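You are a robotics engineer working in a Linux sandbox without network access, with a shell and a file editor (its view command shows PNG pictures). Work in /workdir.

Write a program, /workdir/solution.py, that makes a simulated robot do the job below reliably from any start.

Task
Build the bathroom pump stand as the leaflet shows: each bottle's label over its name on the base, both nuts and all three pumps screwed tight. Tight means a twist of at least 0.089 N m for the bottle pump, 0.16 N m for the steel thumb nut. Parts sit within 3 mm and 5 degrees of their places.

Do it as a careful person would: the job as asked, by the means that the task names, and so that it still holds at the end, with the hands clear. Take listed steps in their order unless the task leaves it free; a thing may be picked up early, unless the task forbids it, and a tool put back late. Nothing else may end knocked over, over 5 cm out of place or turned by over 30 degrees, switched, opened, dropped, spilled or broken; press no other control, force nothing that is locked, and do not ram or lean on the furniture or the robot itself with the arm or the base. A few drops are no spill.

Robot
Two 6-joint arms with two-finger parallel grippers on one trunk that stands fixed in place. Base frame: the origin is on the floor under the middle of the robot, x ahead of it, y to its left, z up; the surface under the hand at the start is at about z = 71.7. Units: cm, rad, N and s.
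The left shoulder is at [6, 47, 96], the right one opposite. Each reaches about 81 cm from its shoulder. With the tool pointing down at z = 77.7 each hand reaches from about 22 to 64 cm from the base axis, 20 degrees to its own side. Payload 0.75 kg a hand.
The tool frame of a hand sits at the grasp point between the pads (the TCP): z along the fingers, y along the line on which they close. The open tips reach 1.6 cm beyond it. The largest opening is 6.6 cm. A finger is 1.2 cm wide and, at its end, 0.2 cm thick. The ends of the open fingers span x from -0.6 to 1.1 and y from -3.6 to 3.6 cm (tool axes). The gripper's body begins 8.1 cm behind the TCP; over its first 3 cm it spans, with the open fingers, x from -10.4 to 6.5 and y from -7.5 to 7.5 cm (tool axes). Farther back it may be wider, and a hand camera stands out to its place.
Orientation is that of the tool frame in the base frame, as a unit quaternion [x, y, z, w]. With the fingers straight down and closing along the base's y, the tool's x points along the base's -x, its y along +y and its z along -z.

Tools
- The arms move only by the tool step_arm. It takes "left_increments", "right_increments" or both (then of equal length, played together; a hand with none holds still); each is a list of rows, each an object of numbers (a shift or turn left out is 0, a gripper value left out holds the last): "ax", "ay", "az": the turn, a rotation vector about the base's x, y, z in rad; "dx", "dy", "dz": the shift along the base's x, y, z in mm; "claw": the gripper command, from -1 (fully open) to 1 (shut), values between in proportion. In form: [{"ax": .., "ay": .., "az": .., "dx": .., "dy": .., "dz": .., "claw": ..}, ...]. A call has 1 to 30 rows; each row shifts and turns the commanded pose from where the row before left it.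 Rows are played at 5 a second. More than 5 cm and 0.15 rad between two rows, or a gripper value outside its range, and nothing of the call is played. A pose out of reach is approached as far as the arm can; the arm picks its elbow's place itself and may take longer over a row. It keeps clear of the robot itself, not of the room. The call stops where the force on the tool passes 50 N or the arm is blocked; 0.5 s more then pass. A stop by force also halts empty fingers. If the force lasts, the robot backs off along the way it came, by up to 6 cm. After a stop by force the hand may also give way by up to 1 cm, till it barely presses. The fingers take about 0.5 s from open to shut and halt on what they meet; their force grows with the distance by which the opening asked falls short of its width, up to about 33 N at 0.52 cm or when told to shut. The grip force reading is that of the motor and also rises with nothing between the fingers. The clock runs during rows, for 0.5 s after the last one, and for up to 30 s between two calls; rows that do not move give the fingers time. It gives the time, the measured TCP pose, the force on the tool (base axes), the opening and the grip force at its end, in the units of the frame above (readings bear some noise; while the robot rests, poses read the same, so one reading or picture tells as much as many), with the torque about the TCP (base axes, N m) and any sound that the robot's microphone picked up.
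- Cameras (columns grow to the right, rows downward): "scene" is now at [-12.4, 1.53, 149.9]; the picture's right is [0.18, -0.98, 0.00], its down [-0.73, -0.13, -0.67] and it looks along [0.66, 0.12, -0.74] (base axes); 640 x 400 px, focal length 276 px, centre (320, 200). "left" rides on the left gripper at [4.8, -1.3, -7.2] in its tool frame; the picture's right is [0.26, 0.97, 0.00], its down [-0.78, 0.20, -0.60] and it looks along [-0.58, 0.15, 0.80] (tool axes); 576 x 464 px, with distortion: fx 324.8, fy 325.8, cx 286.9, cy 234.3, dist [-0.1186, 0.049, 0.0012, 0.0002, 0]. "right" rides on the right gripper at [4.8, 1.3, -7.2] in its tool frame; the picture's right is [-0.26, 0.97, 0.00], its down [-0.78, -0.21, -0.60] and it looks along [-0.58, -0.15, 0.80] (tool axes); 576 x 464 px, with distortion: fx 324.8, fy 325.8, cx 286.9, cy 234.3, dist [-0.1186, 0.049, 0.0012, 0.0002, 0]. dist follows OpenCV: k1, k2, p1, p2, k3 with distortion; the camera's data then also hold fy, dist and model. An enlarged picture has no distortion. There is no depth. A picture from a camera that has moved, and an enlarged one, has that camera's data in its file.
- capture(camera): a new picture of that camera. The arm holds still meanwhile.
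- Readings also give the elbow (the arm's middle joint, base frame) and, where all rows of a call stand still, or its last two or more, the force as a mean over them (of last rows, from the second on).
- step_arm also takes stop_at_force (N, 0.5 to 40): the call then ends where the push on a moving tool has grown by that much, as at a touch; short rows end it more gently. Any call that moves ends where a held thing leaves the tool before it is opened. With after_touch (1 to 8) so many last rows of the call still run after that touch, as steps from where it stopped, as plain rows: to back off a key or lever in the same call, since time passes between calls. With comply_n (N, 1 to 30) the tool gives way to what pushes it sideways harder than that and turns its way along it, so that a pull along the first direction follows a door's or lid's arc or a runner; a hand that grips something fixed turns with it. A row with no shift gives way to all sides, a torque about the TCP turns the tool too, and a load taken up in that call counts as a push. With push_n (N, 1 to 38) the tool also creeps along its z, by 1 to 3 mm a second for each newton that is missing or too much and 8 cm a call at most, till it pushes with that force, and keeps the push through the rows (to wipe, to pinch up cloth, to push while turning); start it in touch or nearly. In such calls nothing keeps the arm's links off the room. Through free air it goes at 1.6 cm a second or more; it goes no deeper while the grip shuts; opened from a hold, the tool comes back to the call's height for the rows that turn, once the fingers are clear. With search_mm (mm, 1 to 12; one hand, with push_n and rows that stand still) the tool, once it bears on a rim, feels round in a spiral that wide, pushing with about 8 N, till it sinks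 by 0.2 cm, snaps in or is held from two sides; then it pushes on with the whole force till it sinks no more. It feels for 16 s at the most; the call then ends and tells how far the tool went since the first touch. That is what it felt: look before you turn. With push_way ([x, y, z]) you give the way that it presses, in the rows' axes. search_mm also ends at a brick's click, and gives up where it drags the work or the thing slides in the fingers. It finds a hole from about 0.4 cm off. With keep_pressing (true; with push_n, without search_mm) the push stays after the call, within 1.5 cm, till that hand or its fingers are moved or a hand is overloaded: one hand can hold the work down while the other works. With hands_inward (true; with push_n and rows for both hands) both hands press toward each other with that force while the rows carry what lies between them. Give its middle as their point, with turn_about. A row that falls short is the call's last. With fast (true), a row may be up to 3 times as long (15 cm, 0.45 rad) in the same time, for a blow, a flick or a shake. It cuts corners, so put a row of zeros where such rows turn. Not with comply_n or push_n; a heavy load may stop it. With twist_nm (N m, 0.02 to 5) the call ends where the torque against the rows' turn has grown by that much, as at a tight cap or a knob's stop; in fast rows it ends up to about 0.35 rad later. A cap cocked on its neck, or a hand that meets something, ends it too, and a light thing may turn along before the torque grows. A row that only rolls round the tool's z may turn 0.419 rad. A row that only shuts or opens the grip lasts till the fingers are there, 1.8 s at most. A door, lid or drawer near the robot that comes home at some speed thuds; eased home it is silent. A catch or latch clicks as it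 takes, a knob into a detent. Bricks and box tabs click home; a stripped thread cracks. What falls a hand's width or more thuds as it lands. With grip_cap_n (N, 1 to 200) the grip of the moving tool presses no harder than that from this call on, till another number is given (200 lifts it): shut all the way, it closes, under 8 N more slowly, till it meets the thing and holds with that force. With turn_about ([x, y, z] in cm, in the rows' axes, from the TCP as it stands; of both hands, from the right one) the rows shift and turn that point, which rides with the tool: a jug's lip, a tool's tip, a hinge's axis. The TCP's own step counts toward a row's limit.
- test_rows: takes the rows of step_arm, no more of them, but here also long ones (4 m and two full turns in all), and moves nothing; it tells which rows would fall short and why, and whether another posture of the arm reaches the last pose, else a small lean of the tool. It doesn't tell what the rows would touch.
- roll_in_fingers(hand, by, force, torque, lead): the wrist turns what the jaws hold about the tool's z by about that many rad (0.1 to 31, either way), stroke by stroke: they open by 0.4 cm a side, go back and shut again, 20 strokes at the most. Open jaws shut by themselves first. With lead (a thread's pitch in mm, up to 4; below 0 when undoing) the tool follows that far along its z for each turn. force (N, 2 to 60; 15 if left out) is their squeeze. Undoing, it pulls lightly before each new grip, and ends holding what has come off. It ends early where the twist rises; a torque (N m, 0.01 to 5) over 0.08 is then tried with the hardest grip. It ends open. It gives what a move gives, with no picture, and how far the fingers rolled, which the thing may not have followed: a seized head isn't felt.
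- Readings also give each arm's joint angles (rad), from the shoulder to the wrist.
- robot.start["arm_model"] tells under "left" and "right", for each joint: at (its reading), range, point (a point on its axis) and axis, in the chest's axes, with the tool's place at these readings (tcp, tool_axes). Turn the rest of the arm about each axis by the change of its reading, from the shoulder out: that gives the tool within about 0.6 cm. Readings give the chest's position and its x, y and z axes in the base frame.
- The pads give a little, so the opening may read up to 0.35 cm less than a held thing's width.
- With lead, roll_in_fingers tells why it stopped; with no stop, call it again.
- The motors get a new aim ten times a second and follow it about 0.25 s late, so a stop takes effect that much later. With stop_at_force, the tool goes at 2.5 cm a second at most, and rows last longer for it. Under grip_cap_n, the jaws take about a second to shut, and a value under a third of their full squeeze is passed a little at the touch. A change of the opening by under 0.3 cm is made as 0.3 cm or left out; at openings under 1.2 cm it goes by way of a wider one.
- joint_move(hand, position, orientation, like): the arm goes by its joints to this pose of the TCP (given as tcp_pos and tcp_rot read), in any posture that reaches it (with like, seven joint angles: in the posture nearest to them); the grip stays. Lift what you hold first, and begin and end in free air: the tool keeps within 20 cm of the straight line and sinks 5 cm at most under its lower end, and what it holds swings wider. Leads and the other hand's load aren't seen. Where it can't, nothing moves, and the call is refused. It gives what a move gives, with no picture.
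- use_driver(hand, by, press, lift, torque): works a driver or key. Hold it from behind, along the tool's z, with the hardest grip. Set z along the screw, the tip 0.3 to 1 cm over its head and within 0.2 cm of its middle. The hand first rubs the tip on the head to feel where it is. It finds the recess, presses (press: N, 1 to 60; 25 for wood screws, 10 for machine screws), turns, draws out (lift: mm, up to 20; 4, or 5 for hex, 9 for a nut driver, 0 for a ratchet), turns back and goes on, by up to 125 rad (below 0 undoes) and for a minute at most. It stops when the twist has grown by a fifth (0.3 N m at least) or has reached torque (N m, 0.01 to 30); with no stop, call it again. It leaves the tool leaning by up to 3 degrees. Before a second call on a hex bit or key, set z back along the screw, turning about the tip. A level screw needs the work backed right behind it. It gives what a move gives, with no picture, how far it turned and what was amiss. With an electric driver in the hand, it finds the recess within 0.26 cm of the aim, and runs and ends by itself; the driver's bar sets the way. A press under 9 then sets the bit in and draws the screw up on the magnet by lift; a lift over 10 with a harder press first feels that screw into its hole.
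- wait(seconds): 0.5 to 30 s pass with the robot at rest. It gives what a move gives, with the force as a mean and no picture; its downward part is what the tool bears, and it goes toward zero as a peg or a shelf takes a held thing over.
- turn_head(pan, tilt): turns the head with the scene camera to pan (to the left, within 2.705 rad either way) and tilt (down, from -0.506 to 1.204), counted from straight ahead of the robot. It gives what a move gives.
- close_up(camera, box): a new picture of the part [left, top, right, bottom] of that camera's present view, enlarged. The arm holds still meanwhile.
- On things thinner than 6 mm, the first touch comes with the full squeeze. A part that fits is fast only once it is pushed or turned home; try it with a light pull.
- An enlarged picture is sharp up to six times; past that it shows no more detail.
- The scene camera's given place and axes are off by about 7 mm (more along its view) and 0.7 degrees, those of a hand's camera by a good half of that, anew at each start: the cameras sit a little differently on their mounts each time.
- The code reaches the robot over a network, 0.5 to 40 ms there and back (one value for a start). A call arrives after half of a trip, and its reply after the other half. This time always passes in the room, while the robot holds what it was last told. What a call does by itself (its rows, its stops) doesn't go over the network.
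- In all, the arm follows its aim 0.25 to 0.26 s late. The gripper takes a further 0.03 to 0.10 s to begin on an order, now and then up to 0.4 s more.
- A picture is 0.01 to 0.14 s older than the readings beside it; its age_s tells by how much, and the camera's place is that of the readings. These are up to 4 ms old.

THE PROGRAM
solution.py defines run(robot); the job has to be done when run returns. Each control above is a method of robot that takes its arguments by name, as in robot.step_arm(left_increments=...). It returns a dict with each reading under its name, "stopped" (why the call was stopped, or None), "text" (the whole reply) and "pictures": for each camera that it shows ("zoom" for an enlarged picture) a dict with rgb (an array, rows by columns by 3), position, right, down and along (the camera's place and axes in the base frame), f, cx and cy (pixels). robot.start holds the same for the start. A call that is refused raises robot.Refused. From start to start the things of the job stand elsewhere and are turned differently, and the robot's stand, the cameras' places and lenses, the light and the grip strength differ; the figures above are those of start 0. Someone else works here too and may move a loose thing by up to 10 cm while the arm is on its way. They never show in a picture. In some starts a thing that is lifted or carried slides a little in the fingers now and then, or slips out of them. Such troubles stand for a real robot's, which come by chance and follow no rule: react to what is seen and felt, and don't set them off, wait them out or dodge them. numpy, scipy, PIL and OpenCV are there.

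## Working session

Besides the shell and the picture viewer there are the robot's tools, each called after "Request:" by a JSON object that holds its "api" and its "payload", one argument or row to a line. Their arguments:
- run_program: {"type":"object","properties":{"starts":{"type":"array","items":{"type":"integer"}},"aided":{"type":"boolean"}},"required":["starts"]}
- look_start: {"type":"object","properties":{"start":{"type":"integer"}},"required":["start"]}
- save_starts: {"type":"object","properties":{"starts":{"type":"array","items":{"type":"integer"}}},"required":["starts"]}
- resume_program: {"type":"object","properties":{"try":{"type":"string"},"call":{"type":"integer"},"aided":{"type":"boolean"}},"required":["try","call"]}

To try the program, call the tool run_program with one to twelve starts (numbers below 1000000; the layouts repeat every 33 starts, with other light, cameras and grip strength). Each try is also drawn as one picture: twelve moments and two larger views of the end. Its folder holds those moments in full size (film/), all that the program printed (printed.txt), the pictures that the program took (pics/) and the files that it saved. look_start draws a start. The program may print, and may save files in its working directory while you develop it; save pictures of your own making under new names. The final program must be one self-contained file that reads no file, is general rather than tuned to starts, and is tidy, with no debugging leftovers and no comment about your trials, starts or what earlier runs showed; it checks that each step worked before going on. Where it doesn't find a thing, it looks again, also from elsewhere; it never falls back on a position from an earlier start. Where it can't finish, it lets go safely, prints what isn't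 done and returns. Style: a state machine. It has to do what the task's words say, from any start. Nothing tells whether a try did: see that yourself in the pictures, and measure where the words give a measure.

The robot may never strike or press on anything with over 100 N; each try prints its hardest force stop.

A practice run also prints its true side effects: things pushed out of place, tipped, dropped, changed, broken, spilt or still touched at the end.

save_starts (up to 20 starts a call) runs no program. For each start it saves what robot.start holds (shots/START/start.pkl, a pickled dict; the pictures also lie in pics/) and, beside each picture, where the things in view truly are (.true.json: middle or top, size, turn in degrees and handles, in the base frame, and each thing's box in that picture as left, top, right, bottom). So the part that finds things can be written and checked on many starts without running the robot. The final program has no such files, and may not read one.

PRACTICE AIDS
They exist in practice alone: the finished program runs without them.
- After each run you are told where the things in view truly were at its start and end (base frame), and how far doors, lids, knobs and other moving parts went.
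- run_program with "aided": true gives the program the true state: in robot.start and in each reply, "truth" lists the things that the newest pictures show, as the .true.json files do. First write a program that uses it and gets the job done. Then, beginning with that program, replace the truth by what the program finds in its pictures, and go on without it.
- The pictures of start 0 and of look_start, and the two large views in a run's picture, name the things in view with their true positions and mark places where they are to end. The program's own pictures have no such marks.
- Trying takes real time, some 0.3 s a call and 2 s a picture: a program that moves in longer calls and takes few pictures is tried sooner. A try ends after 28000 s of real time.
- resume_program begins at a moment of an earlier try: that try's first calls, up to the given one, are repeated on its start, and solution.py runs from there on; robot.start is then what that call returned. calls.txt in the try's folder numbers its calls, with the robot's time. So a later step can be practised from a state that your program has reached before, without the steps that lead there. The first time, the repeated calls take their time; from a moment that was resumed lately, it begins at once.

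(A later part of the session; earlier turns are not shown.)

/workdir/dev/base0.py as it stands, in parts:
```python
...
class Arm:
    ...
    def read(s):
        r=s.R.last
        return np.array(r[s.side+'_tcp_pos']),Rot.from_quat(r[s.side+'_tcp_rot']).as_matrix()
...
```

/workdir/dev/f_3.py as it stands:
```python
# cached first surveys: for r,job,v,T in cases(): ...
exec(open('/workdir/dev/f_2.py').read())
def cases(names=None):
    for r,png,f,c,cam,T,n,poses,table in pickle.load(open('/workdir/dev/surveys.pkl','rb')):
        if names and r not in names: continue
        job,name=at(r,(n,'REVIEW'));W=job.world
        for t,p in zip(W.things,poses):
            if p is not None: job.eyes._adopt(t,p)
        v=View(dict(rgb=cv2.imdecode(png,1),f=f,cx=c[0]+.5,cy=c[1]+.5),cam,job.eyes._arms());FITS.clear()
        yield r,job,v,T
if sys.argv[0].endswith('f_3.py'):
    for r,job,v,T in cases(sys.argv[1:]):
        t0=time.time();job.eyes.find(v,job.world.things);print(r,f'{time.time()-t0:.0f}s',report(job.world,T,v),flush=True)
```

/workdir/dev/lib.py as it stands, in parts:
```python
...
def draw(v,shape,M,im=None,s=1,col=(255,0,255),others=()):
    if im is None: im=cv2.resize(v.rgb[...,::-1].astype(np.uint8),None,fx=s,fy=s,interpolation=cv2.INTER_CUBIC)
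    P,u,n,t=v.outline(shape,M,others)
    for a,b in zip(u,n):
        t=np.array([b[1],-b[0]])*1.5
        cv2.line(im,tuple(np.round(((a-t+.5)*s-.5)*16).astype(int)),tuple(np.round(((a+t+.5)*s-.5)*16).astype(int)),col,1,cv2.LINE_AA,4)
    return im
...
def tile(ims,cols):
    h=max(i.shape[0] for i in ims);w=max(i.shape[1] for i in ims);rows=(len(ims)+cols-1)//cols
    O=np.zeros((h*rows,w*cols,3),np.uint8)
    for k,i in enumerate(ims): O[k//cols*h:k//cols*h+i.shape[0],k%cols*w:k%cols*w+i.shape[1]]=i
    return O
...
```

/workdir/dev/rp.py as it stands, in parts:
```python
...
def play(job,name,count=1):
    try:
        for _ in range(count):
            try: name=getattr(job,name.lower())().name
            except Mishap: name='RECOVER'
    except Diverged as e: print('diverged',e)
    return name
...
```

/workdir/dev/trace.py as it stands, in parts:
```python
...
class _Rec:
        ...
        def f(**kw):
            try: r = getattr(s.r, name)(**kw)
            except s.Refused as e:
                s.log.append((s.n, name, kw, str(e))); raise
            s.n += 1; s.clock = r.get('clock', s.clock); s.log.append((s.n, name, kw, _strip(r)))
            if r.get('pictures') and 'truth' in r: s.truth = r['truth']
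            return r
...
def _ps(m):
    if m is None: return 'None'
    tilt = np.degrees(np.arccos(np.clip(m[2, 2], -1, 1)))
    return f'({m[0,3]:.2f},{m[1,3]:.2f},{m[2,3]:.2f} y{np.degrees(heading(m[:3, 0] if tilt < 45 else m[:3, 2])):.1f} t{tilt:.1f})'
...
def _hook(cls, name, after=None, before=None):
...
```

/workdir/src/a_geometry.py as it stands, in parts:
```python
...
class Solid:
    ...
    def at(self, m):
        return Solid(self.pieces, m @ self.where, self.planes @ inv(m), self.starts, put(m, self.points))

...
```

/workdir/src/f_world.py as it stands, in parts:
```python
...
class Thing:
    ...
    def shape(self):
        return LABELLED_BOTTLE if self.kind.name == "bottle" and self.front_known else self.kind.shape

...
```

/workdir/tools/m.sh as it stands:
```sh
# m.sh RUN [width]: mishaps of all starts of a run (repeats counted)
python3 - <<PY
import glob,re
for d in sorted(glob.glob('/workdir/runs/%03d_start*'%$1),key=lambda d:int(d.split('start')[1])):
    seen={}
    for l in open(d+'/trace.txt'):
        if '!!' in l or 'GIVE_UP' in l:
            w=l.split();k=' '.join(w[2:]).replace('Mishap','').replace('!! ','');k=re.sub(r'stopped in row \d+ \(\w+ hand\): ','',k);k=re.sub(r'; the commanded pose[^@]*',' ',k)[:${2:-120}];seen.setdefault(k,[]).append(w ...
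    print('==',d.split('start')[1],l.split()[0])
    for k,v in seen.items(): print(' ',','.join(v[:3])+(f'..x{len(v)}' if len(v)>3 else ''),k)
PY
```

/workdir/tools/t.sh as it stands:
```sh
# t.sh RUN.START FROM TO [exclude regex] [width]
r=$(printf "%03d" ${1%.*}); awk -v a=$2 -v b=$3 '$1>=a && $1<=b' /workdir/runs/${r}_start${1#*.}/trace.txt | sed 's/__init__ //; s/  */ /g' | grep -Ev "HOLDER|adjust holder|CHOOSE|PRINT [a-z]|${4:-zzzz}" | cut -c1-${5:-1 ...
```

Request:
{"api": "run_program", "payload": {
  "starts": [6,7,13,14,15,16,0,3,5,9,10,12],
  "aided": true
}}

```text
start 6: the program ran to its end; ended at 1289 s after 1211 calls; force stops 0; side effects: none; picture: runs/037_start6/film.png
truly, at the start (base frame, cm): pump stand base middle [41.3, -4.5, 79.4], turned -87.0 degrees; square shampoo bottle middle [29.0, 12.5, 79.1], turned 56.0 degrees; square conditioner bottle middle [25.8, 22.9, 79.1], turned -148.0 degrees; square body wash bottle middle [30.2, 33.0, 79.1], turned 99.0 degrees; collar plate middle [55.4, 7.6, 74.3], turned -90.0 degrees; bottle pump middle [47.3, -27.9, 73.6], turned 135.0 degrees; bottle pump middle [50.9, -47.4, 73.7], turned 170.0 degrees; bottle pump middle [42.7, -42.8, 73.7], turned 116.0 degrees; steel thumb nut middle [60.5, -13.1, 73.1], turned 75.0 degrees; steel thumb nut middle [41.4, -37.7, 73.1], turned -99.0 degrees; wooden plate rest middle [55.4, 7.6, 73.2], turned -90.0 degrees; wooden pump holder middle [57.3, -32.9, 77.8], turned -84.0 degrees; pump stand leaflet middle [75.8, 12.7, 85.7], turned -83.0 degrees
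truly, at the end (base frame, cm): pump stand base middle [41.5, -4.4, 79.4], turned -87.0 degrees; square shampoo bottle middle [41.2, 1.8, 79.9], turned -88.0 degrees; square conditioner bottle middle [41.5, -4.4, 79.9], turned -88.0 degrees; square body wash bottle middle [41.9, -10.6, 79.9], turned -88.0 degrees; collar plate middle [41.5, -4.5, 84.7], turned -87.0 degrees; bottle pump middle [40.8, -4.4, 82.7], turned -86.0 degrees; bottle pump middle [40.5, 2.0, 82.7], turned -108.0 degrees; bottle pump middle [41.2, -10.6, 82.7], turned -88.0 degrees; steel thumb nut middle [40.9, 7.1, 85.7], turned 145.0 degrees; steel thumb nut middle [42.2, -15.9, 85.7], turned 166.0 degrees
calls 1211 clock 1288 cpu 130 mishaps 1 PRINT The pump stand is built.

start 7: the program ran to its end; ended at 1231 s after 1174 calls; force stops 0; side effects: none; picture: runs/037_start7/film.png
truly, at the start (base frame, cm): pump stand base middle [38.7, 8.8, 78.8], turned 106.0 degrees; square shampoo bottle middle [58.1, 47.9, 78.6], turned 130.0 degrees; square conditioner bottle middle [35.1, 27.7, 78.6], turned 65.0 degrees; square body wash bottle middle [44.5, 28.7, 78.6], turned 31.0 degrees; collar plate middle [57.7, 8.6, 73.8], turned -90.0 degrees; bottle pump middle [67.5, -22.4, 73.4], turned 145.0 degrees; bottle pump middle [41.7, -21.8, 73.4], turned 60.0 degrees; bottle pump middle [50.0, -32.1, 73.2], turned -87.0 degrees; steel thumb nut middle [50.3, -1.3, 72.6], turned -82.0 degrees; steel thumb nut middle [32.1, -15.8, 72.6], turned -101.0 degrees; wooden plate rest middle [57.7, 8.6, 72.7], turned -90.0 degrees; pump stand leaflet middle [79.8, 15.7, 85.2], turned -81.0 degrees
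truly, at the end (base frame, cm): pump stand base middle [38.6, 8.8, 78.8], turned 106.0 degrees; square shampoo bottle middle [40.3, 2.8, 79.4], turned 105.0 degrees; square conditioner bottle middle [38.5, 8.8, 79.4], turned 105.0 degrees; square body wash bottle middle [36.9, 14.8, 79.4], turned 105.0 degrees; collar plate middle [38.5, 8.8, 84.2], turned -74.0 degrees; bottle pump middle [37.6, 14.7, 82.1], turned 90.0 degrees; bottle pump middle [39.2, 9.1, 82.2], turned 113.0 degrees; bottle pump middle [40.9, 3.0, 82.1], turned 107.0 degrees; steel thumb nut middle [41.7, -2.3, 85.2], turned -74.0 degrees; steel thumb nut middle [35.4, 19.9, 85.2], turned -3.0 degrees
calls 1174 clock 1230 cpu 96 mishaps 0 PRINT The pump stand is built.

start 13: the program ran to its end; ended at 1296 s after 1174 calls; force stops 0; side effects: none; picture: runs/037_start13/film.png
truly, at the start (base frame, cm): pump stand base middle [32.4, 4.0, 79.3], turned -92.0 degrees; square shampoo bottle middle [45.7, 33.0, 79.1], turned -156.0 degrees; square conditioner bottle middle [30.7, 37.5, 79.1], turned -158.0 degrees; square body wash bottle middle [32.7, 29.9, 79.1], turned 113.0 degrees; collar plate middle [44.3, 4.0, 74.2], turned -80.0 degrees; bottle pump middle [50.2, -17.5, 74.7], turned 10.0 degrees; bottle pump middle [39.9, -18.3, 73.9], turned -94.0 degrees; bottle pump middle [42.5, -33.0, 74.7], turned 168.0 degrees; steel thumb nut middle [22.6, 1.4, 73.1], turned 151.0 degrees; steel thumb nut middle [30.8, -14.8, 73.1], turned 55.0 degrees; wooden pump holder middle [45.6, -21.7, 77.8], turned -80.0 degrees; wooden plate rest middle [44.3, 4.0, 73.2], turned -80.0 degrees; pump stand leaflet middle [65.3, 2.0, 85.7], turned -74.0 degrees
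truly, at the end (base frame, cm): pump stand base middle [32.4, 3.9, 79.3], turned -93.0 degrees; square shampoo bottle middle [32.7, 10.1, 79.9], turned -94.0 degrees; square conditioner bottle middle [32.4, 3.9, 79.9], turned -94.0 degrees; square body wash bottle middle [32.1, -2.2, 79.9], turned -94.0 degrees; collar plate middle [32.5, 3.8, 84.7], turned -93.0 degrees; bottle pump middle [31.7, 4.0, 82.6], turned -93.0 degrees; bottle pump middle [31.4, -2.2, 82.6], turned -93.0 degrees; bottle pump middle [32.0, 10.1, 82.6], turned -91.0 degrees; steel thumb nut middle [33.0, 15.4, 85.6], turned 48.0 degrees; steel thumb nut middle [31.8, -7.5, 85.6], turned -47.0 degrees
calls 1174 clock 1296 cpu 149 mishaps 1 PRINT The pump stand is built.

start 14: the program ran to its end; ended at 1401 s after 1255 calls; force stops 0; side effects: none; picture: runs/037_start14/film.png
truly, at the start (base frame, cm): pump stand base middle [30.0, 10.4, 79.6], turned 95.0 degrees; square shampoo bottle middle [24.4, 29.8, 79.4], turned -6.0 degrees; square conditioner bottle middle [40.9, 48.0, 79.4], turned 86.0 degrees; square body wash bottle middle [42.7, 25.3, 79.4], turned -119.0 degrees; collar plate middle [43.3, 5.2, 74.5], turned -68.0 degrees; bottle pump middle [39.7, -25.1, 74.0], turned -143.0 degrees; bottle pump middle [37.3, -12.3, 75.5], turned -21.0 degrees; bottle pump middle [42.0, -18.0, 75.0], turned -175.0 degrees; steel thumb nut middle [36.7, -18.0, 73.4], turned 152.0 degrees; steel thumb nut middle [35.7, -6.5, 73.4], turned -22.0 degrees; wooden plate rest middle [43.3, 5.2, 73.5], turned -68.0 degrees; wooden pump holder middle [44.5, -23.1, 78.1], turned -97.0 degrees; pump stand leaflet middle [69.4, 7.2, 85.9], turned -87.0 degrees
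truly, at the end (base frame, cm): pump stand base middle [29.8, 10.5, 79.6], turned 91.0 degrees; square shampoo bottle middle [29.9, 4.3, 80.2], turned 89.0 degrees; square conditioner bottle middle [29.8, 10.5, 80.2], turned 90.0 degrees; square body wash bottle middle [29.8, 16.7, 80.2], turned 90.0 degrees; collar plate middle [29.9, 10.5, 85.0], turned -89.0 degrees; bottle pump middle [30.5, 10.6, 82.9], turned 93.0 degrees; bottle pump middle [30.6, 4.3, 82.9], turned 91.0 degrees; bottle pump middle [30.5, 16.8, 82.9], turned 91.0 degrees; steel thumb nut middle [29.7, 22.0, 85.9], turned -117.0 degrees; steel thumb nut middle [30.0, -1.0, 85.9], turned 67.0 degrees
calls 1255 clock 1400 cpu 208 mishaps 0 PRINT The pump stand is built.

start 15: the program ran to its end; ended at 1233 s after 1135 calls; force stops 0; side effects: pumps plate is still touched; picture: runs/037_start15/film.png
truly, at the start (base frame, cm): pump stand base middle [25.4, 18.8, 78.1], turned 128.0 degrees; square shampoo bottle middle [34.6, 64.2, 77.9], turned -173.0 degrees; square conditioner bottle middle [36.9, 49.7, 73.5], turned -50.0 degrees; square body wash bottle middle [45.6, 30.7, 74.9], turned -149.0 degrees; collar plate middle [40.7, 29.7, 73.0], turned -59.0 degrees; bottle pump middle [45.0, -13.3, 73.5], turned 169.0 degrees; bottle pump middle [41.8, -27.4, 72.6], turned 165.0 degrees; bottle pump middle [55.3, -24.9, 72.6], turned -45.0 degrees; steel thumb nut middle [46.8, 11.3, 71.9], turned 114.0 degrees; steel thumb nut middle [58.7, 12.5, 71.9], turned -106.0 degrees; wooden plate rest middle [40.5, 29.8, 72.0], turned -58.0 degrees; pump stand leaflet middle [62.2, 33.1, 84.4], turned -59.0 degrees; wooden pump holder middle [49.0, -12.1,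 76.6], turned -78.0 degrees
truly, at the end (base frame, cm): pump stand base middle [25.4, 19.9, 78.1], turned 123.0 degrees; square shampoo bottle middle [28.7, 14.7, 78.7], turned 123.0 degrees; square conditioner bottle middle [25.4, 19.9, 78.7], turned 122.0 degrees; square body wash bottle middle [22.0, 25.1, 78.7], turned 122.0 degrees; collar plate middle [25.4, 19.8, 83.5], turned -57.0 degrees; bottle pump middle [25.9, 20.3, 81.4], turned 123.0 degrees; bottle pump middle [22.6, 25.5, 81.5], turned 123.0 degrees; bottle pump middle [29.3, 15.1, 81.4], turned 126.0 degrees; steel thumb nut middle [31.6, 10.2, 84.4], turned -161.0 degrees; steel thumb nut middle [19.1, 29.5, 84.5], turned -5.0 degrees
calls 1135 clock 1233 cpu 138 mishaps 0 PRINT The pump stand is built.

start 16: the program ran to its end; ended at 1163 s after 1102 calls; force stops 0; side effects: none; picture: runs/037_start16/film.png
truly, at the start (base frame, cm): pump stand base middle [25.8, 12.6, 79.2], turned -114.0 degrees; square shampoo bottle middle [23.1, 62.2, 79.0], turned -80.0 degrees; square conditioner bottle middle [34.5, 36.1, 79.0], turned -70.0 degrees; square body wash bottle middle [47.1, 57.3, 79.0], turned -17.0 degrees; collar plate middle [49.7, 18.0, 74.1], turned -81.0 degrees; bottle pump middle [34.3, -23.0, 73.8], turned 52.0 degrees; bottle pump middle [35.1, -11.9, 73.8], turned 179.0 degrees; steel thumb nut middle [61.2, -21.8, 73.0], turned -140.0 degrees; steel thumb nut middle [36.2, -39.8, 73.0], turned -71.0 degrees; wooden pump holder middle [52.0, -17.2, 77.7], turned -78.0 degrees; wooden plate rest middle [49.7, 18.0, 73.1], turned -81.0 degrees; pump stand leaflet middle [69.9, 18.7, 85.6], turned -82.0 degrees
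truly, at the end (base frame, cm): pump stand base middle [25.7, 12.5, 79.2], turned -116.0 degrees; square shampoo bottle middle [28.4, 18.1, 79.8], turned -117.0 degrees; square conditioner bottle middle [25.7, 12.5, 79.8], turned -117.0 degrees; square body wash bottle middle [23.1, 6.9, 79.8], turned -117.0 degrees; collar plate middle [25.7, 12.4, 84.6], turned -116.0 degrees; bottle pump middle [22.4, 7.2, 82.5], turned -116.0 degrees; bottle pump middle [27.8, 18.4, 82.5], turned -115.0 degrees; bottle pump middle [25.1, 12.8, 82.5], turned -115.0 degrees; steel thumb nut middle [30.7, 22.9, 85.5], turned 95.0 degrees; steel thumb nut middle [20.8, 2.2, 85.5], turned 168.0 degrees
calls 1102 clock 1163 cpu 126 mishaps 1 PRINT The pump stand is built.

start 0: the program ran to its end; ended at 1226 s after 1115 calls; force stops 0; side effects: none; picture: runs/037_start0/film.png
truly, at the start (base frame, cm): pump stand base middle [29.8, 7.2, 78.6], turned -84.0 degrees; square shampoo bottle middle [28.3, 34.5, 78.4], turned -80.0 degrees; square conditioner bottle middle [38.4, 39.9, 78.4], turned 166.0 degrees; square body wash bottle middle [48.0, 53.6, 78.4], turned 44.0 degrees; collar plate middle [45.9, 11.8, 73.5], turned -69.0 degrees; bottle pump middle [57.9, -25.5, 74.0], turned -126.0 degrees; bottle pump middle [56.2, -11.7, 73.1], turned -173.0 degrees; bottle pump middle [35.0, -13.7, 73.1], turned 141.0 degrees; steel thumb nut middle [47.4, -40.6, 72.4], turned 93.0 degrees; steel thumb nut middle [30.1, -32.4, 72.4], turned -94.0 degrees; wooden pump holder middle [50.1, -17.8, 77.1], turned -82.0 degrees; wooden plate rest middle [45.9, 11.8, 72.5], turned -69.0 degrees; pump stand leaflet middle [68.9, 18.4, 84.9], turned -85.0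 degrees
truly, at the end (base frame, cm): pump stand base middle [29.8, 7.4, 78.6], turned -84.0 degrees; square shampoo bottle middle [29.1, 13.6, 79.2], turned -85.0 degrees; square conditioner bottle middle [29.8, 7.4, 79.2], turned -85.0 degrees; square body wash bottle middle [30.4, 1.3, 79.2], turned -85.0 degrees; collar plate middle [29.7, 7.4, 84.0], turned -84.0 degrees; bottle pump middle [29.8, 1.2, 81.9], turned -85.0 degrees; bottle pump middle [28.4, 13.5, 81.9], turned -82.0 degrees; bottle pump middle [29.1, 7.4, 81.9], turned -83.0 degrees; steel thumb nut middle [28.5, 18.9, 84.9], turned -20.0 degrees; steel thumb nut middle [31.0, -4.0, 84.9], turned 173.0 degrees
calls 1115 clock 1225 cpu 122 mishaps 2 PRINT The pump stand is built.

start 3: the program ran to its end; ended at 1261 s after 1192 calls; force stops 0; side effects: pumps holder was pushed out of place; picture: runs/037_start3/film.png
truly, at the start (base frame, cm): pump stand base middle [33.9, 17.0, 79.4], turned -70.0 degrees; square shampoo bottle middle [71.8, 28.0, 79.1], turned 80.0 degrees; square conditioner bottle middle [55.9, 22.3, 79.1], turned -113.0 degrees; square body wash bottle middle [46.0, 43.7, 79.1], turned 170.0 degrees; collar plate middle [52.1, 3.9, 74.3], turned -97.0 degrees; bottle pump middle [42.0, -13.3, 73.7], turned 136.0 degrees; bottle pump middle [34.6, -27.0, 73.7], turned 83.0 degrees; bottle pump middle [35.1, -17.2, 73.7], turned 143.0 degrees; steel thumb nut middle [33.1, -18.0, 73.1], turned 45.0 degrees; steel thumb nut middle [38.7, -43.3, 73.1], turned 39.0 degrees; wooden pump holder middle [48.0, -27.8, 77.8], turned -97.0 degrees; wooden plate rest middle [52.1, 3.9, 73.2], turned -97.0 degrees; pump stand leaflet middle [70.0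, -5.3, 85.7], turned -88.0 degrees
truly, at the end (base frame, cm): pump stand base middle [32.9, 17.2, 79.4], turned -77.0 degrees; square shampoo bottle middle [31.6, 23.3, 79.9], turned -78.0 degrees; square conditioner bottle middle [32.9, 17.3, 79.9], turned -78.0 degrees; square body wash bottle middle [34.3, 11.2, 79.9], turned -77.0 degrees; collar plate middle [33.0, 17.2, 84.7], turned 103.0 degrees; bottle pump middle [32.2, 17.1, 82.7], turned -76.0 degrees; bottle pump middle [30.9, 23.1, 82.7], turned -73.0 degrees; bottle pump middle [33.6, 11.1, 82.7], turned -75.0 degrees; steel thumb nut middle [35.5, 6.0, 85.7], turned 127.0 degrees; steel thumb nut middle [30.4, 28.5, 85.7], turned -66.0 degrees
calls 1192 clock 1261 cpu 132 mishaps 5 PRINT The pump stand is built.

start 5: the program ran to its end; ended at 1040 s after 1011 calls; force stops 0; side effects: none; picture: runs/037_start5/film.png
truly, at the start (base frame, cm): pump stand base middle [27.2, -3.7, 79.5], turned -86.0 degrees; square shampoo bottle middle [44.2, 42.6, 79.3], turned 11.0 degrees; square conditioner bottle middle [38.6, 14.4, 79.3], turned 34.0 degrees; square body wash bottle middle [41.0, 22.4, 79.3], turned 8.0 degrees; collar plate middle [52.9, 3.3, 74.4], turned -69.0 degrees; bottle pump middle [37.5, -11.8, 73.9], turned 68.0 degrees; bottle pump middle [33.2, -38.4, 73.9], turned 3.0 degrees; bottle pump middle [33.1, -30.7, 74.1], turned 50.0 degrees; steel thumb nut middle [55.5, -47.1, 73.3], turned 109.0 degrees; steel thumb nut middle [57.6, -13.6, 73.3], turned -55.0 degrees; wooden pump holder middle [49.7, -30.1, 78.0], turned -88.0 degrees; wooden plate rest middle [52.9, 3.3, 73.4], turned -69.0 degrees; pump stand leaflet middle [72.3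, -7.8, 85.9], turned -87.0 degrees
truly, at the end (base frame, cm): pump stand base middle [27.2, -3.7, 79.5], turned -86.0 degrees; square shampoo bottle middle [26.7, 2.5, 80.1], turned -87.0 degrees; square conditioner bottle middle [27.2, -3.7, 80.1], turned -87.0 degrees; square body wash bottle middle [27.7, -9.9, 80.1], turned -87.0 degrees; collar plate middle [27.3, -3.8, 84.9], turned -86.0 degrees; bottle pump middle [26.5, -3.8, 82.8], turned -88.0 degrees; bottle pump middle [26.0, 2.4, 82.8], turned -86.0 degrees; bottle pump middle [27.0, -10.0, 82.8], turned -86.0 degrees; steel thumb nut middle [28.1, -15.2, 85.8], turned 17.0 degrees; steel thumb nut middle [26.3, 7.7, 85.8], turned -48.0 degrees
calls 1011 clock 1039 cpu 64 mishaps 0 PRINT The pump stand is built.

start 9: the program ran to its end; ended at 1551 s after 1399 calls; force stops 0; side effects: none; picture: runs/037_start9/film.png
truly, at the start (base frame, cm): pump stand base middle [38.3, 6.6, 78.2], turned -79.0 degrees; square shampoo bottle middle [57.2, 27.2, 78.0], turned -91.0 degrees; square conditioner bottle middle [36.4, 29.1, 78.0], turned 21.0 degrees; square body wash bottle middle [50.9, 55.5, 78.0], turned 169.0 degrees; collar plate middle [57.9, 4.6, 73.2], turned -92.0 degrees; bottle pump middle [58.2, -32.1, 72.8], turned 28.0 degrees; bottle pump middle [42.6, -19.5, 72.8], turned 39.0 degrees; bottle pump middle [47.4, -28.6, 72.8], turned -86.0 degrees; steel thumb nut middle [27.1, -33.7, 72.0], turned 63.0 degrees; steel thumb nut middle [30.4, -11.4, 72.0], turned 60.0 degrees; wooden pump holder middle [52.2, -28.0, 76.7], turned -95.0 degrees; wooden plate rest middle [57.9, 4.6, 72.1], turned -92.0 degrees
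truly, at the end (base frame, cm): pump stand base middle [38.4, 6.8, 78.2], turned -79.0 degrees; square shampoo bottle middle [37.2, 12.9, 78.8], turned -80.0 degrees; square conditioner bottle middle [38.4, 6.8, 78.8], turned -80.0 degrees; square body wash bottle middle [39.6, 0.7, 78.8], turned -79.0 degrees; collar plate middle [38.4, 6.7, 83.6], turned -79.0 degrees; bottle pump middle [36.5, 12.9, 81.5], turned -94.0 degrees; bottle pump middle [37.7, 6.6, 81.5], turned -78.0 degrees; bottle pump middle [38.9, 0.5, 81.5], turned -78.0 degrees; steel thumb nut middle [36.2, 18.1, 84.6], turned -39.0 degrees; steel thumb nut middle [40.6, -4.5, 84.6], turned -23.0 degrees
calls 1399 clock 1551 cpu 158 mishaps 2 PRINT The pump stand is built.

start 10: the program ran to its end; ended at 1088 s after 1061 calls; force stops 0; side effects: none; picture: runs/037_start10/film.png
truly, at the start (base frame, cm): pump stand base middle [31.8, 14.9, 78.1], turned 77.0 degrees; square shampoo bottle middle [59.9, 5.6, 77.8], turned 73.0 degrees; square conditioner bottle middle [52.2, 43.9, 77.8], turned 12.0 degrees; square body wash bottle middle [56.9, 31.7, 77.8], turned 20.0 degrees; collar plate middle [46.8, 8.0, 73.0], turned -68.0 degrees; bottle pump middle [34.2, -11.9, 72.6], turned -166.0 degrees; bottle pump middle [31.8, -37.1, 72.6], turned 56.0 degrees; steel thumb nut middle [44.3, -20.9, 71.8], turned 4.0 degrees; steel thumb nut middle [36.9, -23.8, 71.8], turned 34.0 degrees; wooden plate rest middle [46.8, 8.0, 71.9], turned -68.0 degrees; wooden pump holder middle [54.2, -30.8, 76.5], turned -95.0 degrees
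truly, at the end (base frame, cm): pump stand base middle [31.4, 14.9, 78.1], turned 76.0 degrees; square shampoo bottle middle [29.9, 8.9, 78.6], turned 75.0 degrees; square conditioner bottle middle [31.4, 14.9, 78.6], turned 75.0 degrees; square body wash bottle middle [32.9, 20.9, 78.6], turned 75.0 degrees; collar plate middle [31.4, 15.0, 83.4], turned -104.0 degrees; bottle pump middle [30.6, 8.8, 81.4], turned 77.0 degrees; bottle pump middle [33.6, 20.8, 81.4], turned 74.0 degrees; bottle pump middle [32.1, 14.8, 81.4], turned 77.0 degrees; steel thumb nut middle [28.7, 3.8, 84.4], turned -121.0 degrees; steel thumb nut middle [34.2, 26.1, 84.4], turned 88.0 degrees
calls 1061 clock 1088 cpu 95 mishaps 0 PRINT The pump stand is built.

start 12: the program ran to its end; ended at 1287 s after 1423 calls; force stops 0; side effects: none; picture: runs/037_start12/film.png
truly, at the start (base frame, cm): pump stand base middle [37.4, 5.2, 78.6], turned -96.0 degrees; square shampoo bottle middle [53.1, 40.1, 78.4], turned -52.0 degrees; square conditioner bottle middle [24.5, 24.6, 78.4], turned 110.0 degrees; square body wash bottle middle [38.8, 33.0, 78.4], turned -154.0 degrees; collar plate middle [48.4, 1.5, 73.5], turned -96.0 degrees; bottle pump middle [33.7, -18.2, 73.2], turned 105.0 degrees; bottle pump middle [32.6, -57.6, 73.2], turned 142.0 degrees; bottle pump middle [28.7, -18.2, 73.2], turned -87.0 degrees; steel thumb nut middle [45.5, -28.5, 72.4], turned 162.0 degrees; steel thumb nut middle [36.5, -21.9, 72.4], turned 114.0 degrees; pump stand leaflet middle [63.2, -23.7, 84.9], turned -99.0 degrees; wooden pump holder middle [27.7, -44.3, 82.9], turned 91.0 degrees; wooden plate rest middle [48.4, 1.5, 72.5], turned -96.0 degrees
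truly, at the end (base frame, cm): pump stand base middle [37.4, 5.1, 78.6], turned -96.0 degrees; square shampoo bottle middle [38.1, 11.2, 79.2], turned -96.0 degrees; square conditioner bottle middle [37.4, 5.1, 79.2], turned -96.0 degrees; square body wash bottle middle [36.7, -1.1, 79.2], turned -97.0 degrees; collar plate middle [37.5, 5.0, 84.0], turned -96.0 degrees; bottle pump middle [33.7, -18.2, 73.2], turned 105.0 degrees; bottle pump middle [32.6, -57.6, 73.2], turned 142.0 degrees; bottle pump middle [28.7, -18.2, 73.2], turned -87.0 degrees; steel thumb nut middle [45.3, -24.8, 72.4], turned -134.0 degrees; steel thumb nut middle [36.1, -6.3, 84.9], turned 8.0 degrees; wooden pump holder middle [27.7, -44.3, 82.9], turned 91.0 degrees
calls 1423 clock 1287 cpu 115 mishaps 61 PRINT Not done: the nut isn't in place; the pump isn't in place; the pump isn't in place; the pump isn't in place
```

```bash
cd /workdir; sh tools/m.sh 37 150; python3 tools/tq.py 37
```

```text
== 0 1115
  239 GRASP nut0 ("the nut isn't where it was") @ grasp
  639 SEAT pump0 ('the arm has no straight way to its aim') @ line<pass_through<seat
== 3 1192
  75,102,115 EXAMINE holder ("the holder isn't where it was thought") @ examine
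  313 GRASP nut1 ('the hand is held back') @ take_stock<follow<glide<_travel<travel<grasp
  1105 GRIP pump0 ("the pump isn't on its thread") @ grip
== 5 1011
== 6 1211
  594 GRASP pump0 ("the fingers didn't close on the pump") @ _take_hold<grasp
== 7 1174
== 9 1399
  107 GRASP conditioner ('the held thing left the tool @ play<follow<pass_through<grasp
  260 SEAT conditioner ("the conditioner bottle doesn't go in") @ seat
== 10 1061
== 12 1423
  443 CARRY nut0 ('the held thing left the tool @ play<follow<glide<_travel<travel<carry
  461,478,494..x60 GRASP nut0 ("the nut isn't where it was") @ grasp
== 13 1174
  882 RELEASE pump2 ('the arm has no straight way to its aim') @ line<pass_through<release
== 14 1255
== 15 1135
== 16 1102
  915 GRASP pump2 ("the pump isn't where it was") @ grasp
0 388 nut0 38.0 T grip33.0 i0.12 base0 slipnan | -4 -4 -2 -6 -1 4 18 28 34
0 541 nut1 38.3 T grip33.3 i0.10 base0 slipnan | -6 -4 -7 -6 -9 -4 5 30 40
0 727 pump0 12.6 T grip18.9 i0.10 base0 slip1 | -2 -0 -3 -3 -5 5 11 14 59
0 861 pump2 12.6 T grip19.2 i0.10 base0 slip3 | -2 -3 -0 -1 1 3 11 9 62
0 1074 pump1 12.6 T grip19.3 i0.11 base0 slip2 | -3 -6 -5 -4 -4 10 6 13 85
3 474 nut1 37.5 T grip33.3 i0.12 base0 slipnan | 1 2 -0 -0 5 2 15 26 33
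3 650 nut0 38.1 T grip33.4 i0.14 base-4 slipnan | -5 6 1 6 -1 3 24 24 42
3 820 pump2 12.6 T grip19.4 i0.12 base-2 slip1 | -5 0 -4 1 1 5 17 12 30
3 984 pump1 12.6 T grip19.4 i0.12 base-2 slip1 | -1 2 2 3 5 7 17 19 25
3 1173 pump0 12.6 T grip19.3 i0.14 base0 slip2 | -6 -8 -3 -6 1 5 5 20 20
5 388 nut1 37.7 T grip33.5 i0.11 base0 slipnan | -1 -0 -6 -2 -1 3 22 22 34
5 561 nut0 38.3 T grip33.2 i0.12 base0 slipnan | -0 -3 -4 -5 -2 -4 6 29 34
5 688 pump1 12.9 T grip19.5 i0.12 base0 slip14 | -5 -1 -3 -3 1 5 8 21 21
5 815 pump0 12.7 T grip19.2 i0.11 base0 slip6 | -1 -2 -3 7 6 14 24 24
5 965 pump2 12.7 T grip19.1 i0.12 base0 slip3 | -4 -4 1 -1 -4 1 2 10 28
6 402 nut1 37.9 T grip32.4 i0.14 base0 slipnan | 0 1 2 2 1 2 7 30 40
6 550 nut0 37.9 T grip33.1 i0.10 base0 slipnan | -0 -2 -0 1 -1 4 8 24 41
6 796 pump0 12.6 T grip19.5 i0.12 base0 slip1 | 2 3 -2 5 10 16 41
6 984 pump1 12.7 T grip19.4 i0.12 base0 slip2 | -0 -0 3 3 10 35
6 1192 pump2 13.0 T grip19.4 i0.13 base0 slip4 | -1 0 -1 9 10 13 12 21 41
7 414 nut1 38.2 T grip32.7 i0.12 base0 slipnan | -1 5 0 1 3 14 16 27 31
7 560 nut0 37.6 T grip33.1 i0.13 base0 slipnan | -0 -2 -2 -2 -0 13 23 32 38
7 724 pump0 12.5 T grip19.3 i0.11 base0 slip0 | 1 -5 3 -3 3 13 14 18 21
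7 902 pump1 12.7 T grip19.0 i0.12 base0 slip2 | -0 -1 -1 -1 -2 -3 7 9 42
7 1130 pump2 13.0 T grip19.2 i0.14 base0 slip6 | 0 -4 4 3 12 12 15 16 33
9 593 nut1 38.2 T grip32.9 i0.12 base0 slipnan | 1 0 1 19 26 16 16 16 28
9 770 nut0 38.1 T grip32.7 i0.12 base0 slipnan | 2 5 4 2 18 18 20 32 48
9 976 pump0 12.6 T grip19.1 i0.13 base0 slip1 | -5 4 3 4 2 6 13 13 34
9 1115 pump1 12.6 T grip18.9 i0.13 base0 slip2 | -0 5 1 2 2 4 11 10 34
9 1380 pump2 12.9 T grip19.8 i0.13 base0 slip2 | -6 2 8 11 9 12 12 13 35
10 392 nut1 37.9 T grip33.0 i0.12 base0 slipnan | 3 4 2 2 9 14 18 27 34
10 560 nut0 38.1 T grip32.8 i0.14 base0 slipnan | -6 -2 -2 -2 9 10 18 21 34
10 695 pump1 12.6 T grip19.0 i0.10 base0 slip2 | 6 7 7 15 14 16 18 17 44
10 861 pump0 12.6 T grip18.8 i0.13 base0 slip3 | 1 -3 -7 2 4 7 15 17 49
10 1042 pump2 12.6 T grip19.6 i0.11 base0 slip1 | -2 1 -1 0 0 3 12 12 55
12 416 nut1 37.9 T grip32.6 i0.12 base0 slipnan | 3 -4 -3 -3 0 3 6 29 32
13 447 nut0 37.9 T grip33.2 i0.12 base0 slipnan | 2 4 0 1 5 6 5 32 31
13 590 nut1 37.9 T grip33.2 i0.12 base-1 slipnan | 3 6 -4 -1 -4 4 22 28 32
13 744 pump0 12.7 T grip18.8 i0.12 base0 slip4 | -3 1 0 3 0 4 7 7 48
13 970 pump2 12.6 T grip19.0 i0.12 base0 slip1 | 1 2 1 -3 4 6 12 12 60
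13 1155 pump1 12.7 T grip18.9 i0.11 base0 slip7 | -2 -2 -3 2 9 11 15 6 47
14 432 nut0 37.9 T grip33.0 i0.09 base-1 slipnan | 4 -1 5 1 5 3 6 25 33
14 636 nut1 38.1 T grip32.9 i0.10 base0 slipnan | -2 -1 -2 -1 0 0 21 26 36
14 835 pump2 12.6 T grip19.8 i0.08 base-1 slip3 | -0 -3 -2 -2 3 12 6 11 38
14 986 pump0 12.7 T grip19.3 i0.08 base-2 slip2 | 3 -1 -2 -0 -3 3 7 4 43
14 1232 pump1 12.6 T grip19.5 i0.10 base0 slip2 | 1 -3 -4 -8 4 6 12 10 44
15 441 nut1 38.0 F grip32.9 i0.13 base1 slipnan | -1 0 4 12 14 18 20 19 13
15 462 nut1 38.6 T grip33.0 i0.13 base-1 slipnan | 19 19 14 18 22 23
15 610 nut0 38.3 T grip33.6 i0.12 base0 slipnan | 3 -8 8 13 17 12 21 20 25
15 786 pump1 12.6 T grip19.5 i0.13 base0 slip1 | -2 -11 5 0 -2 3 10 12 26
15 968 pump0 12.7 T grip18.9 i0.12 base0 slip4 | 5 -3 0 -5 -1 -2 -2 0 41
15 1116 pump2 12.7 T grip19.9 i0.13 base-5 slip4 | -3 -2 3 -3 1 -3 1 3 51
16 383 nut0 37.9 T grip33.3 i0.12 base0 slipnan | -4 -5 0 -1 0 -6 1 23 33
16 575 nut1 38.0 T grip33.3 i0.10 base0 slipnan | -5 -3 -1 -3 1 18 20 28 31
16 727 pump1 12.6 T grip19.6 i0.11 base-1 slip1 | -0 -1 -2 -1 -7 9 7 9 29
16 875 pump0 12.8 T grip19.3 i0.11 base0 slip11 | -4 -1 -5 3 4 3 10 7 29
16 1061 pump2 12.6 T grip19.6 i0.09 base0 slip1 | -1 -4 6 7 5 8 7 15 35
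```

View /workdir/runs/037_start15/film.png

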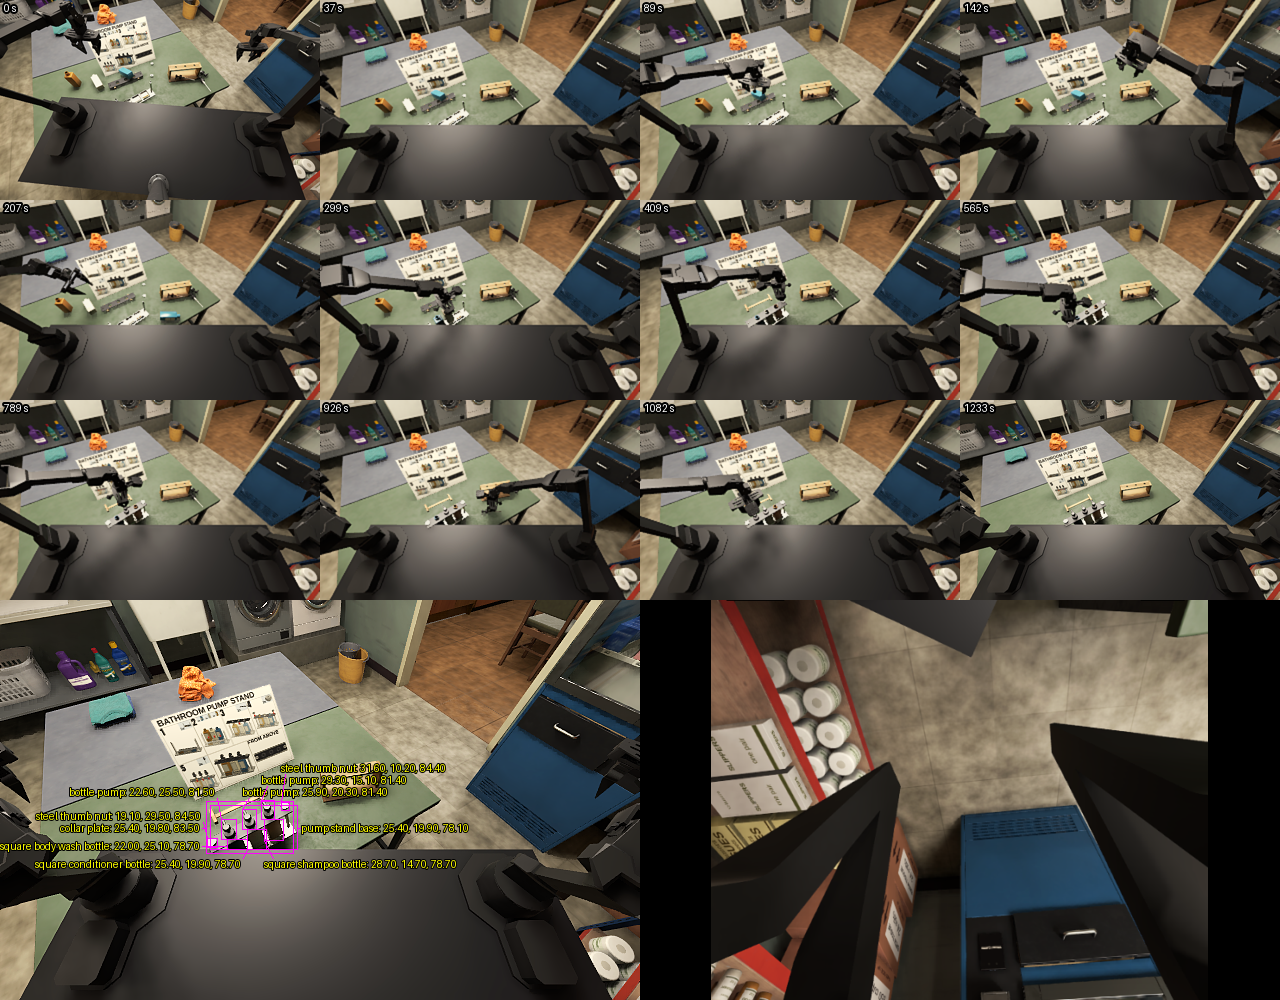

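```bash
cd /workdir && sh tools/t.sh 37.3 40 320 'fit<|lower|twist|steer|press|see_|fit_mounted|CHOOSE' 190 | grep -E "holder|!!|REVIEW" | awk '{ if ($3=="find") print $1,$3,$5; else print }' | uniq -f1 | head -40; sh tools/t.sh 37.12 436 480 'lower|twist|steer|press|see_|fit_mounted|CHOOSE|find' 150
```

```text
 45 65 REVIEW -
51 find holder?
51 find holder(48,-28)
 71 96 EXAMINE holder
 75 100 examine holder None w0.00 frontTrue 
 75 100 !! EXAMINE holder Mishap("the holder isn't where it was thought") @ examine
 75 100 RECOVER holder
 76 105 REVIEW holder
82 find holder?
 82 105 EXPLORE holder
84 find holder?
 84 112 EXPLORE holder
86 find holder?
 86 116 EXPLORE holder
88 find holder?
 88 120 EXPLORE holder
90 find holder?
 90 124 EXPLORE holder
92 find holder?
 92 127 EXPLORE holder
95 find holder?
 95 134 EXPLORE holder
98 find holder(29,-62)
 98 141 EXAMINE holder
 102 146 examine holder None w0.00 frontTrue 
 102 146 !! EXAMINE holder Mishap("the holder isn't where it was thought") @ examine
 102 146 RECOVER holder
 103 150 REVIEW holder
109 find holder?
 109 150 EXPLORE holder
111 find holder(26,-64)
 111 155 EXAMINE holder
 115 160 examine holder None w0.00 frontTrue 
 115 160 !! EXAMINE holder Mishap("the holder isn't where it was thought") @ examine
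 115 160 RECOVER holder
 116 163 REVIEW holder
122 find holder?
 172 221 REVIEW conditioner
178 find holder?
 213 264 REVIEW body
 436 447 fit<adjust> NUT q0.92 n61 d[0.01 0.06 -0.00|-0.0 0.0 -0.0] 
 436 447 adjust nut0 True (45.65,-28.44,71.67 y0.0 t0.1) ERR[ 0.15 0.06 -0.03] y162 t0 
 440 452 set_opening right 0.0 -> 2.38 grip33.2 
 441 454 CARRY nut0
 443 455 !! CARRY nut0 Mishap('stopped in row 1 (right hand): the held thing left the tool; the commanded pose is now the measured one') @ play<follow
 443 455 RECOVER nut0
 445 459 REVIEW nut0
 453 459 fit<fitted> q0.71 n677 d[-0.00 -0.00 0.00|-0.0 0.0 -0.0] 
 454 459 EXAMINE nut0
 458 466 fit<_locate> NUT q0.57 n122 d[0.22 -0.07 -0.01|-0.0 0.1 -0.0] 
 458 466 fit<_locate> NUT q0.75 n122 d[0.01 0.00 -0.03|0.0 -0.0 -0.0] 
 458 466 fit<_locate> NUT q0.60 n119 d[0.00 -0.01 -0.05|0.1 0.1 0.0] 
 458 466 examine nut0 (45.48,-24.75,71.67 y-0.0 t0.2) ERR[ 0.18 0.05 -0.03] y-134 t180 w0.00 frontTrue 
 458 466 route nut0 r w2.4 t40 o2.2 c0.5 @45,-25 -> r w2.4 t40 o2.2 c0.7 slot-12 
 458 466 GRASP nut0
 461 469 fit<adjust> NUT q0.34 n62 d[0.06 0.11 -0.01|-0.0 -0.1 -0.0] 
 461 469 !! GRASP nut0 Mishap("the nut isn't where it was") @ grasp
 461 469 RECOVER nut0
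 462 472 REVIEW nut0
 470 472 fit<fitted> q0.72 n676 d[-0.00 0.00 0.00|-0.0 0.0 0.0] 
 471 472 EXAMINE nut0
 475 479 fit<_locate> NUT q0.61 n122 d[0.15 -0.08 -0.02|0.0 0.1 -0.0] 
 475 479 fit<_locate> NUT q0.75 n122 d[0.02 -0.02 -0.04|-0.0 -0.2 0.0] 
 475 479 examine nut0 (45.47,-24.77,71.67 y0.1 t0.2) ERR[ 0.17 0.04 -0.03] y-134 t180 w0.00 frontTrue 
 475 479 route nut0 r w2.4 t40 o2.2 c0.6 @45,-25 -> r w2.4 t40 o2.2 c0.7 slot-12 
 475 479 GRASP nut0
 478 483 fit<adjust> NUT q0.41 n61 d[0.07 -0.10 -0.01|-0.0 0.0 -0.0] 
 478 483 !! GRASP nut0 Mishap("the nut isn't where it was") @ grasp
 478 483 RECOVER nut0
 479 486 REVIEW nut0
```

```bash
cd /workdir && cat > /tmp/t12.py <<'E'
exec(open('/workdir/dev/f_4.py').read())
V=[];_hook(Eyes,'hand',lambda r,m,*a,**k: V.append(r));ims=[]
for r,n,st in (('37.3',74,'EXAMINE'),('37.3',101,'EXAMINE'),('37.12',459,'EXAMINE'),('37.12',460,'GRASP')):
    job,name=at(r,(n,st));t=job.thing;job.eyes.find=lambda *a,**k:0;p=t.pose;V.clear();FITS.clear();play(job,name)
    print(r,n,_ps(p),_ps(t.pose),[(round(f.quality,2),f.count) for f,s,g,vs,o in FITS if s is t.kind.sketch][:1])
    for v in V:
        im=gam(v.rgb[...,::-1].copy(),.7);draw(v,t.kind.sketch,p if t.pose is None else t.pose,im,1,(255,0,255));ims.append(cv2.resize(im,None,fx=380/im.shape[1],fy=380/im.shape[1],interpolation=cv2.INTER_AREA))
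cv2.imwrite('/workdir/v/a.png',tile(ims,4))
E
python3 /tmp/t12.py
```

```text
37.3 74 (47.89,-27.80,72.63 y83.3 t0.2) None [(np.float64(0.5), 398)]
37.3 101 (28.57,-61.74,83.64 y-102.4 t179.7) None [(np.float64(0.06), 158)]
37.12 459 (44.94,-24.93,71.82 y-0.0 t0.1) (45.48,-24.75,71.67 y-0.0 t0.2) [(np.float64(0.57), 122)]
37.12 460 (45.48,-24.75,71.67 y-0.0 t0.2) (45.48,-24.75,71.67 y-0.0 t0.2) [(np.float64(0.34), 62)]
```

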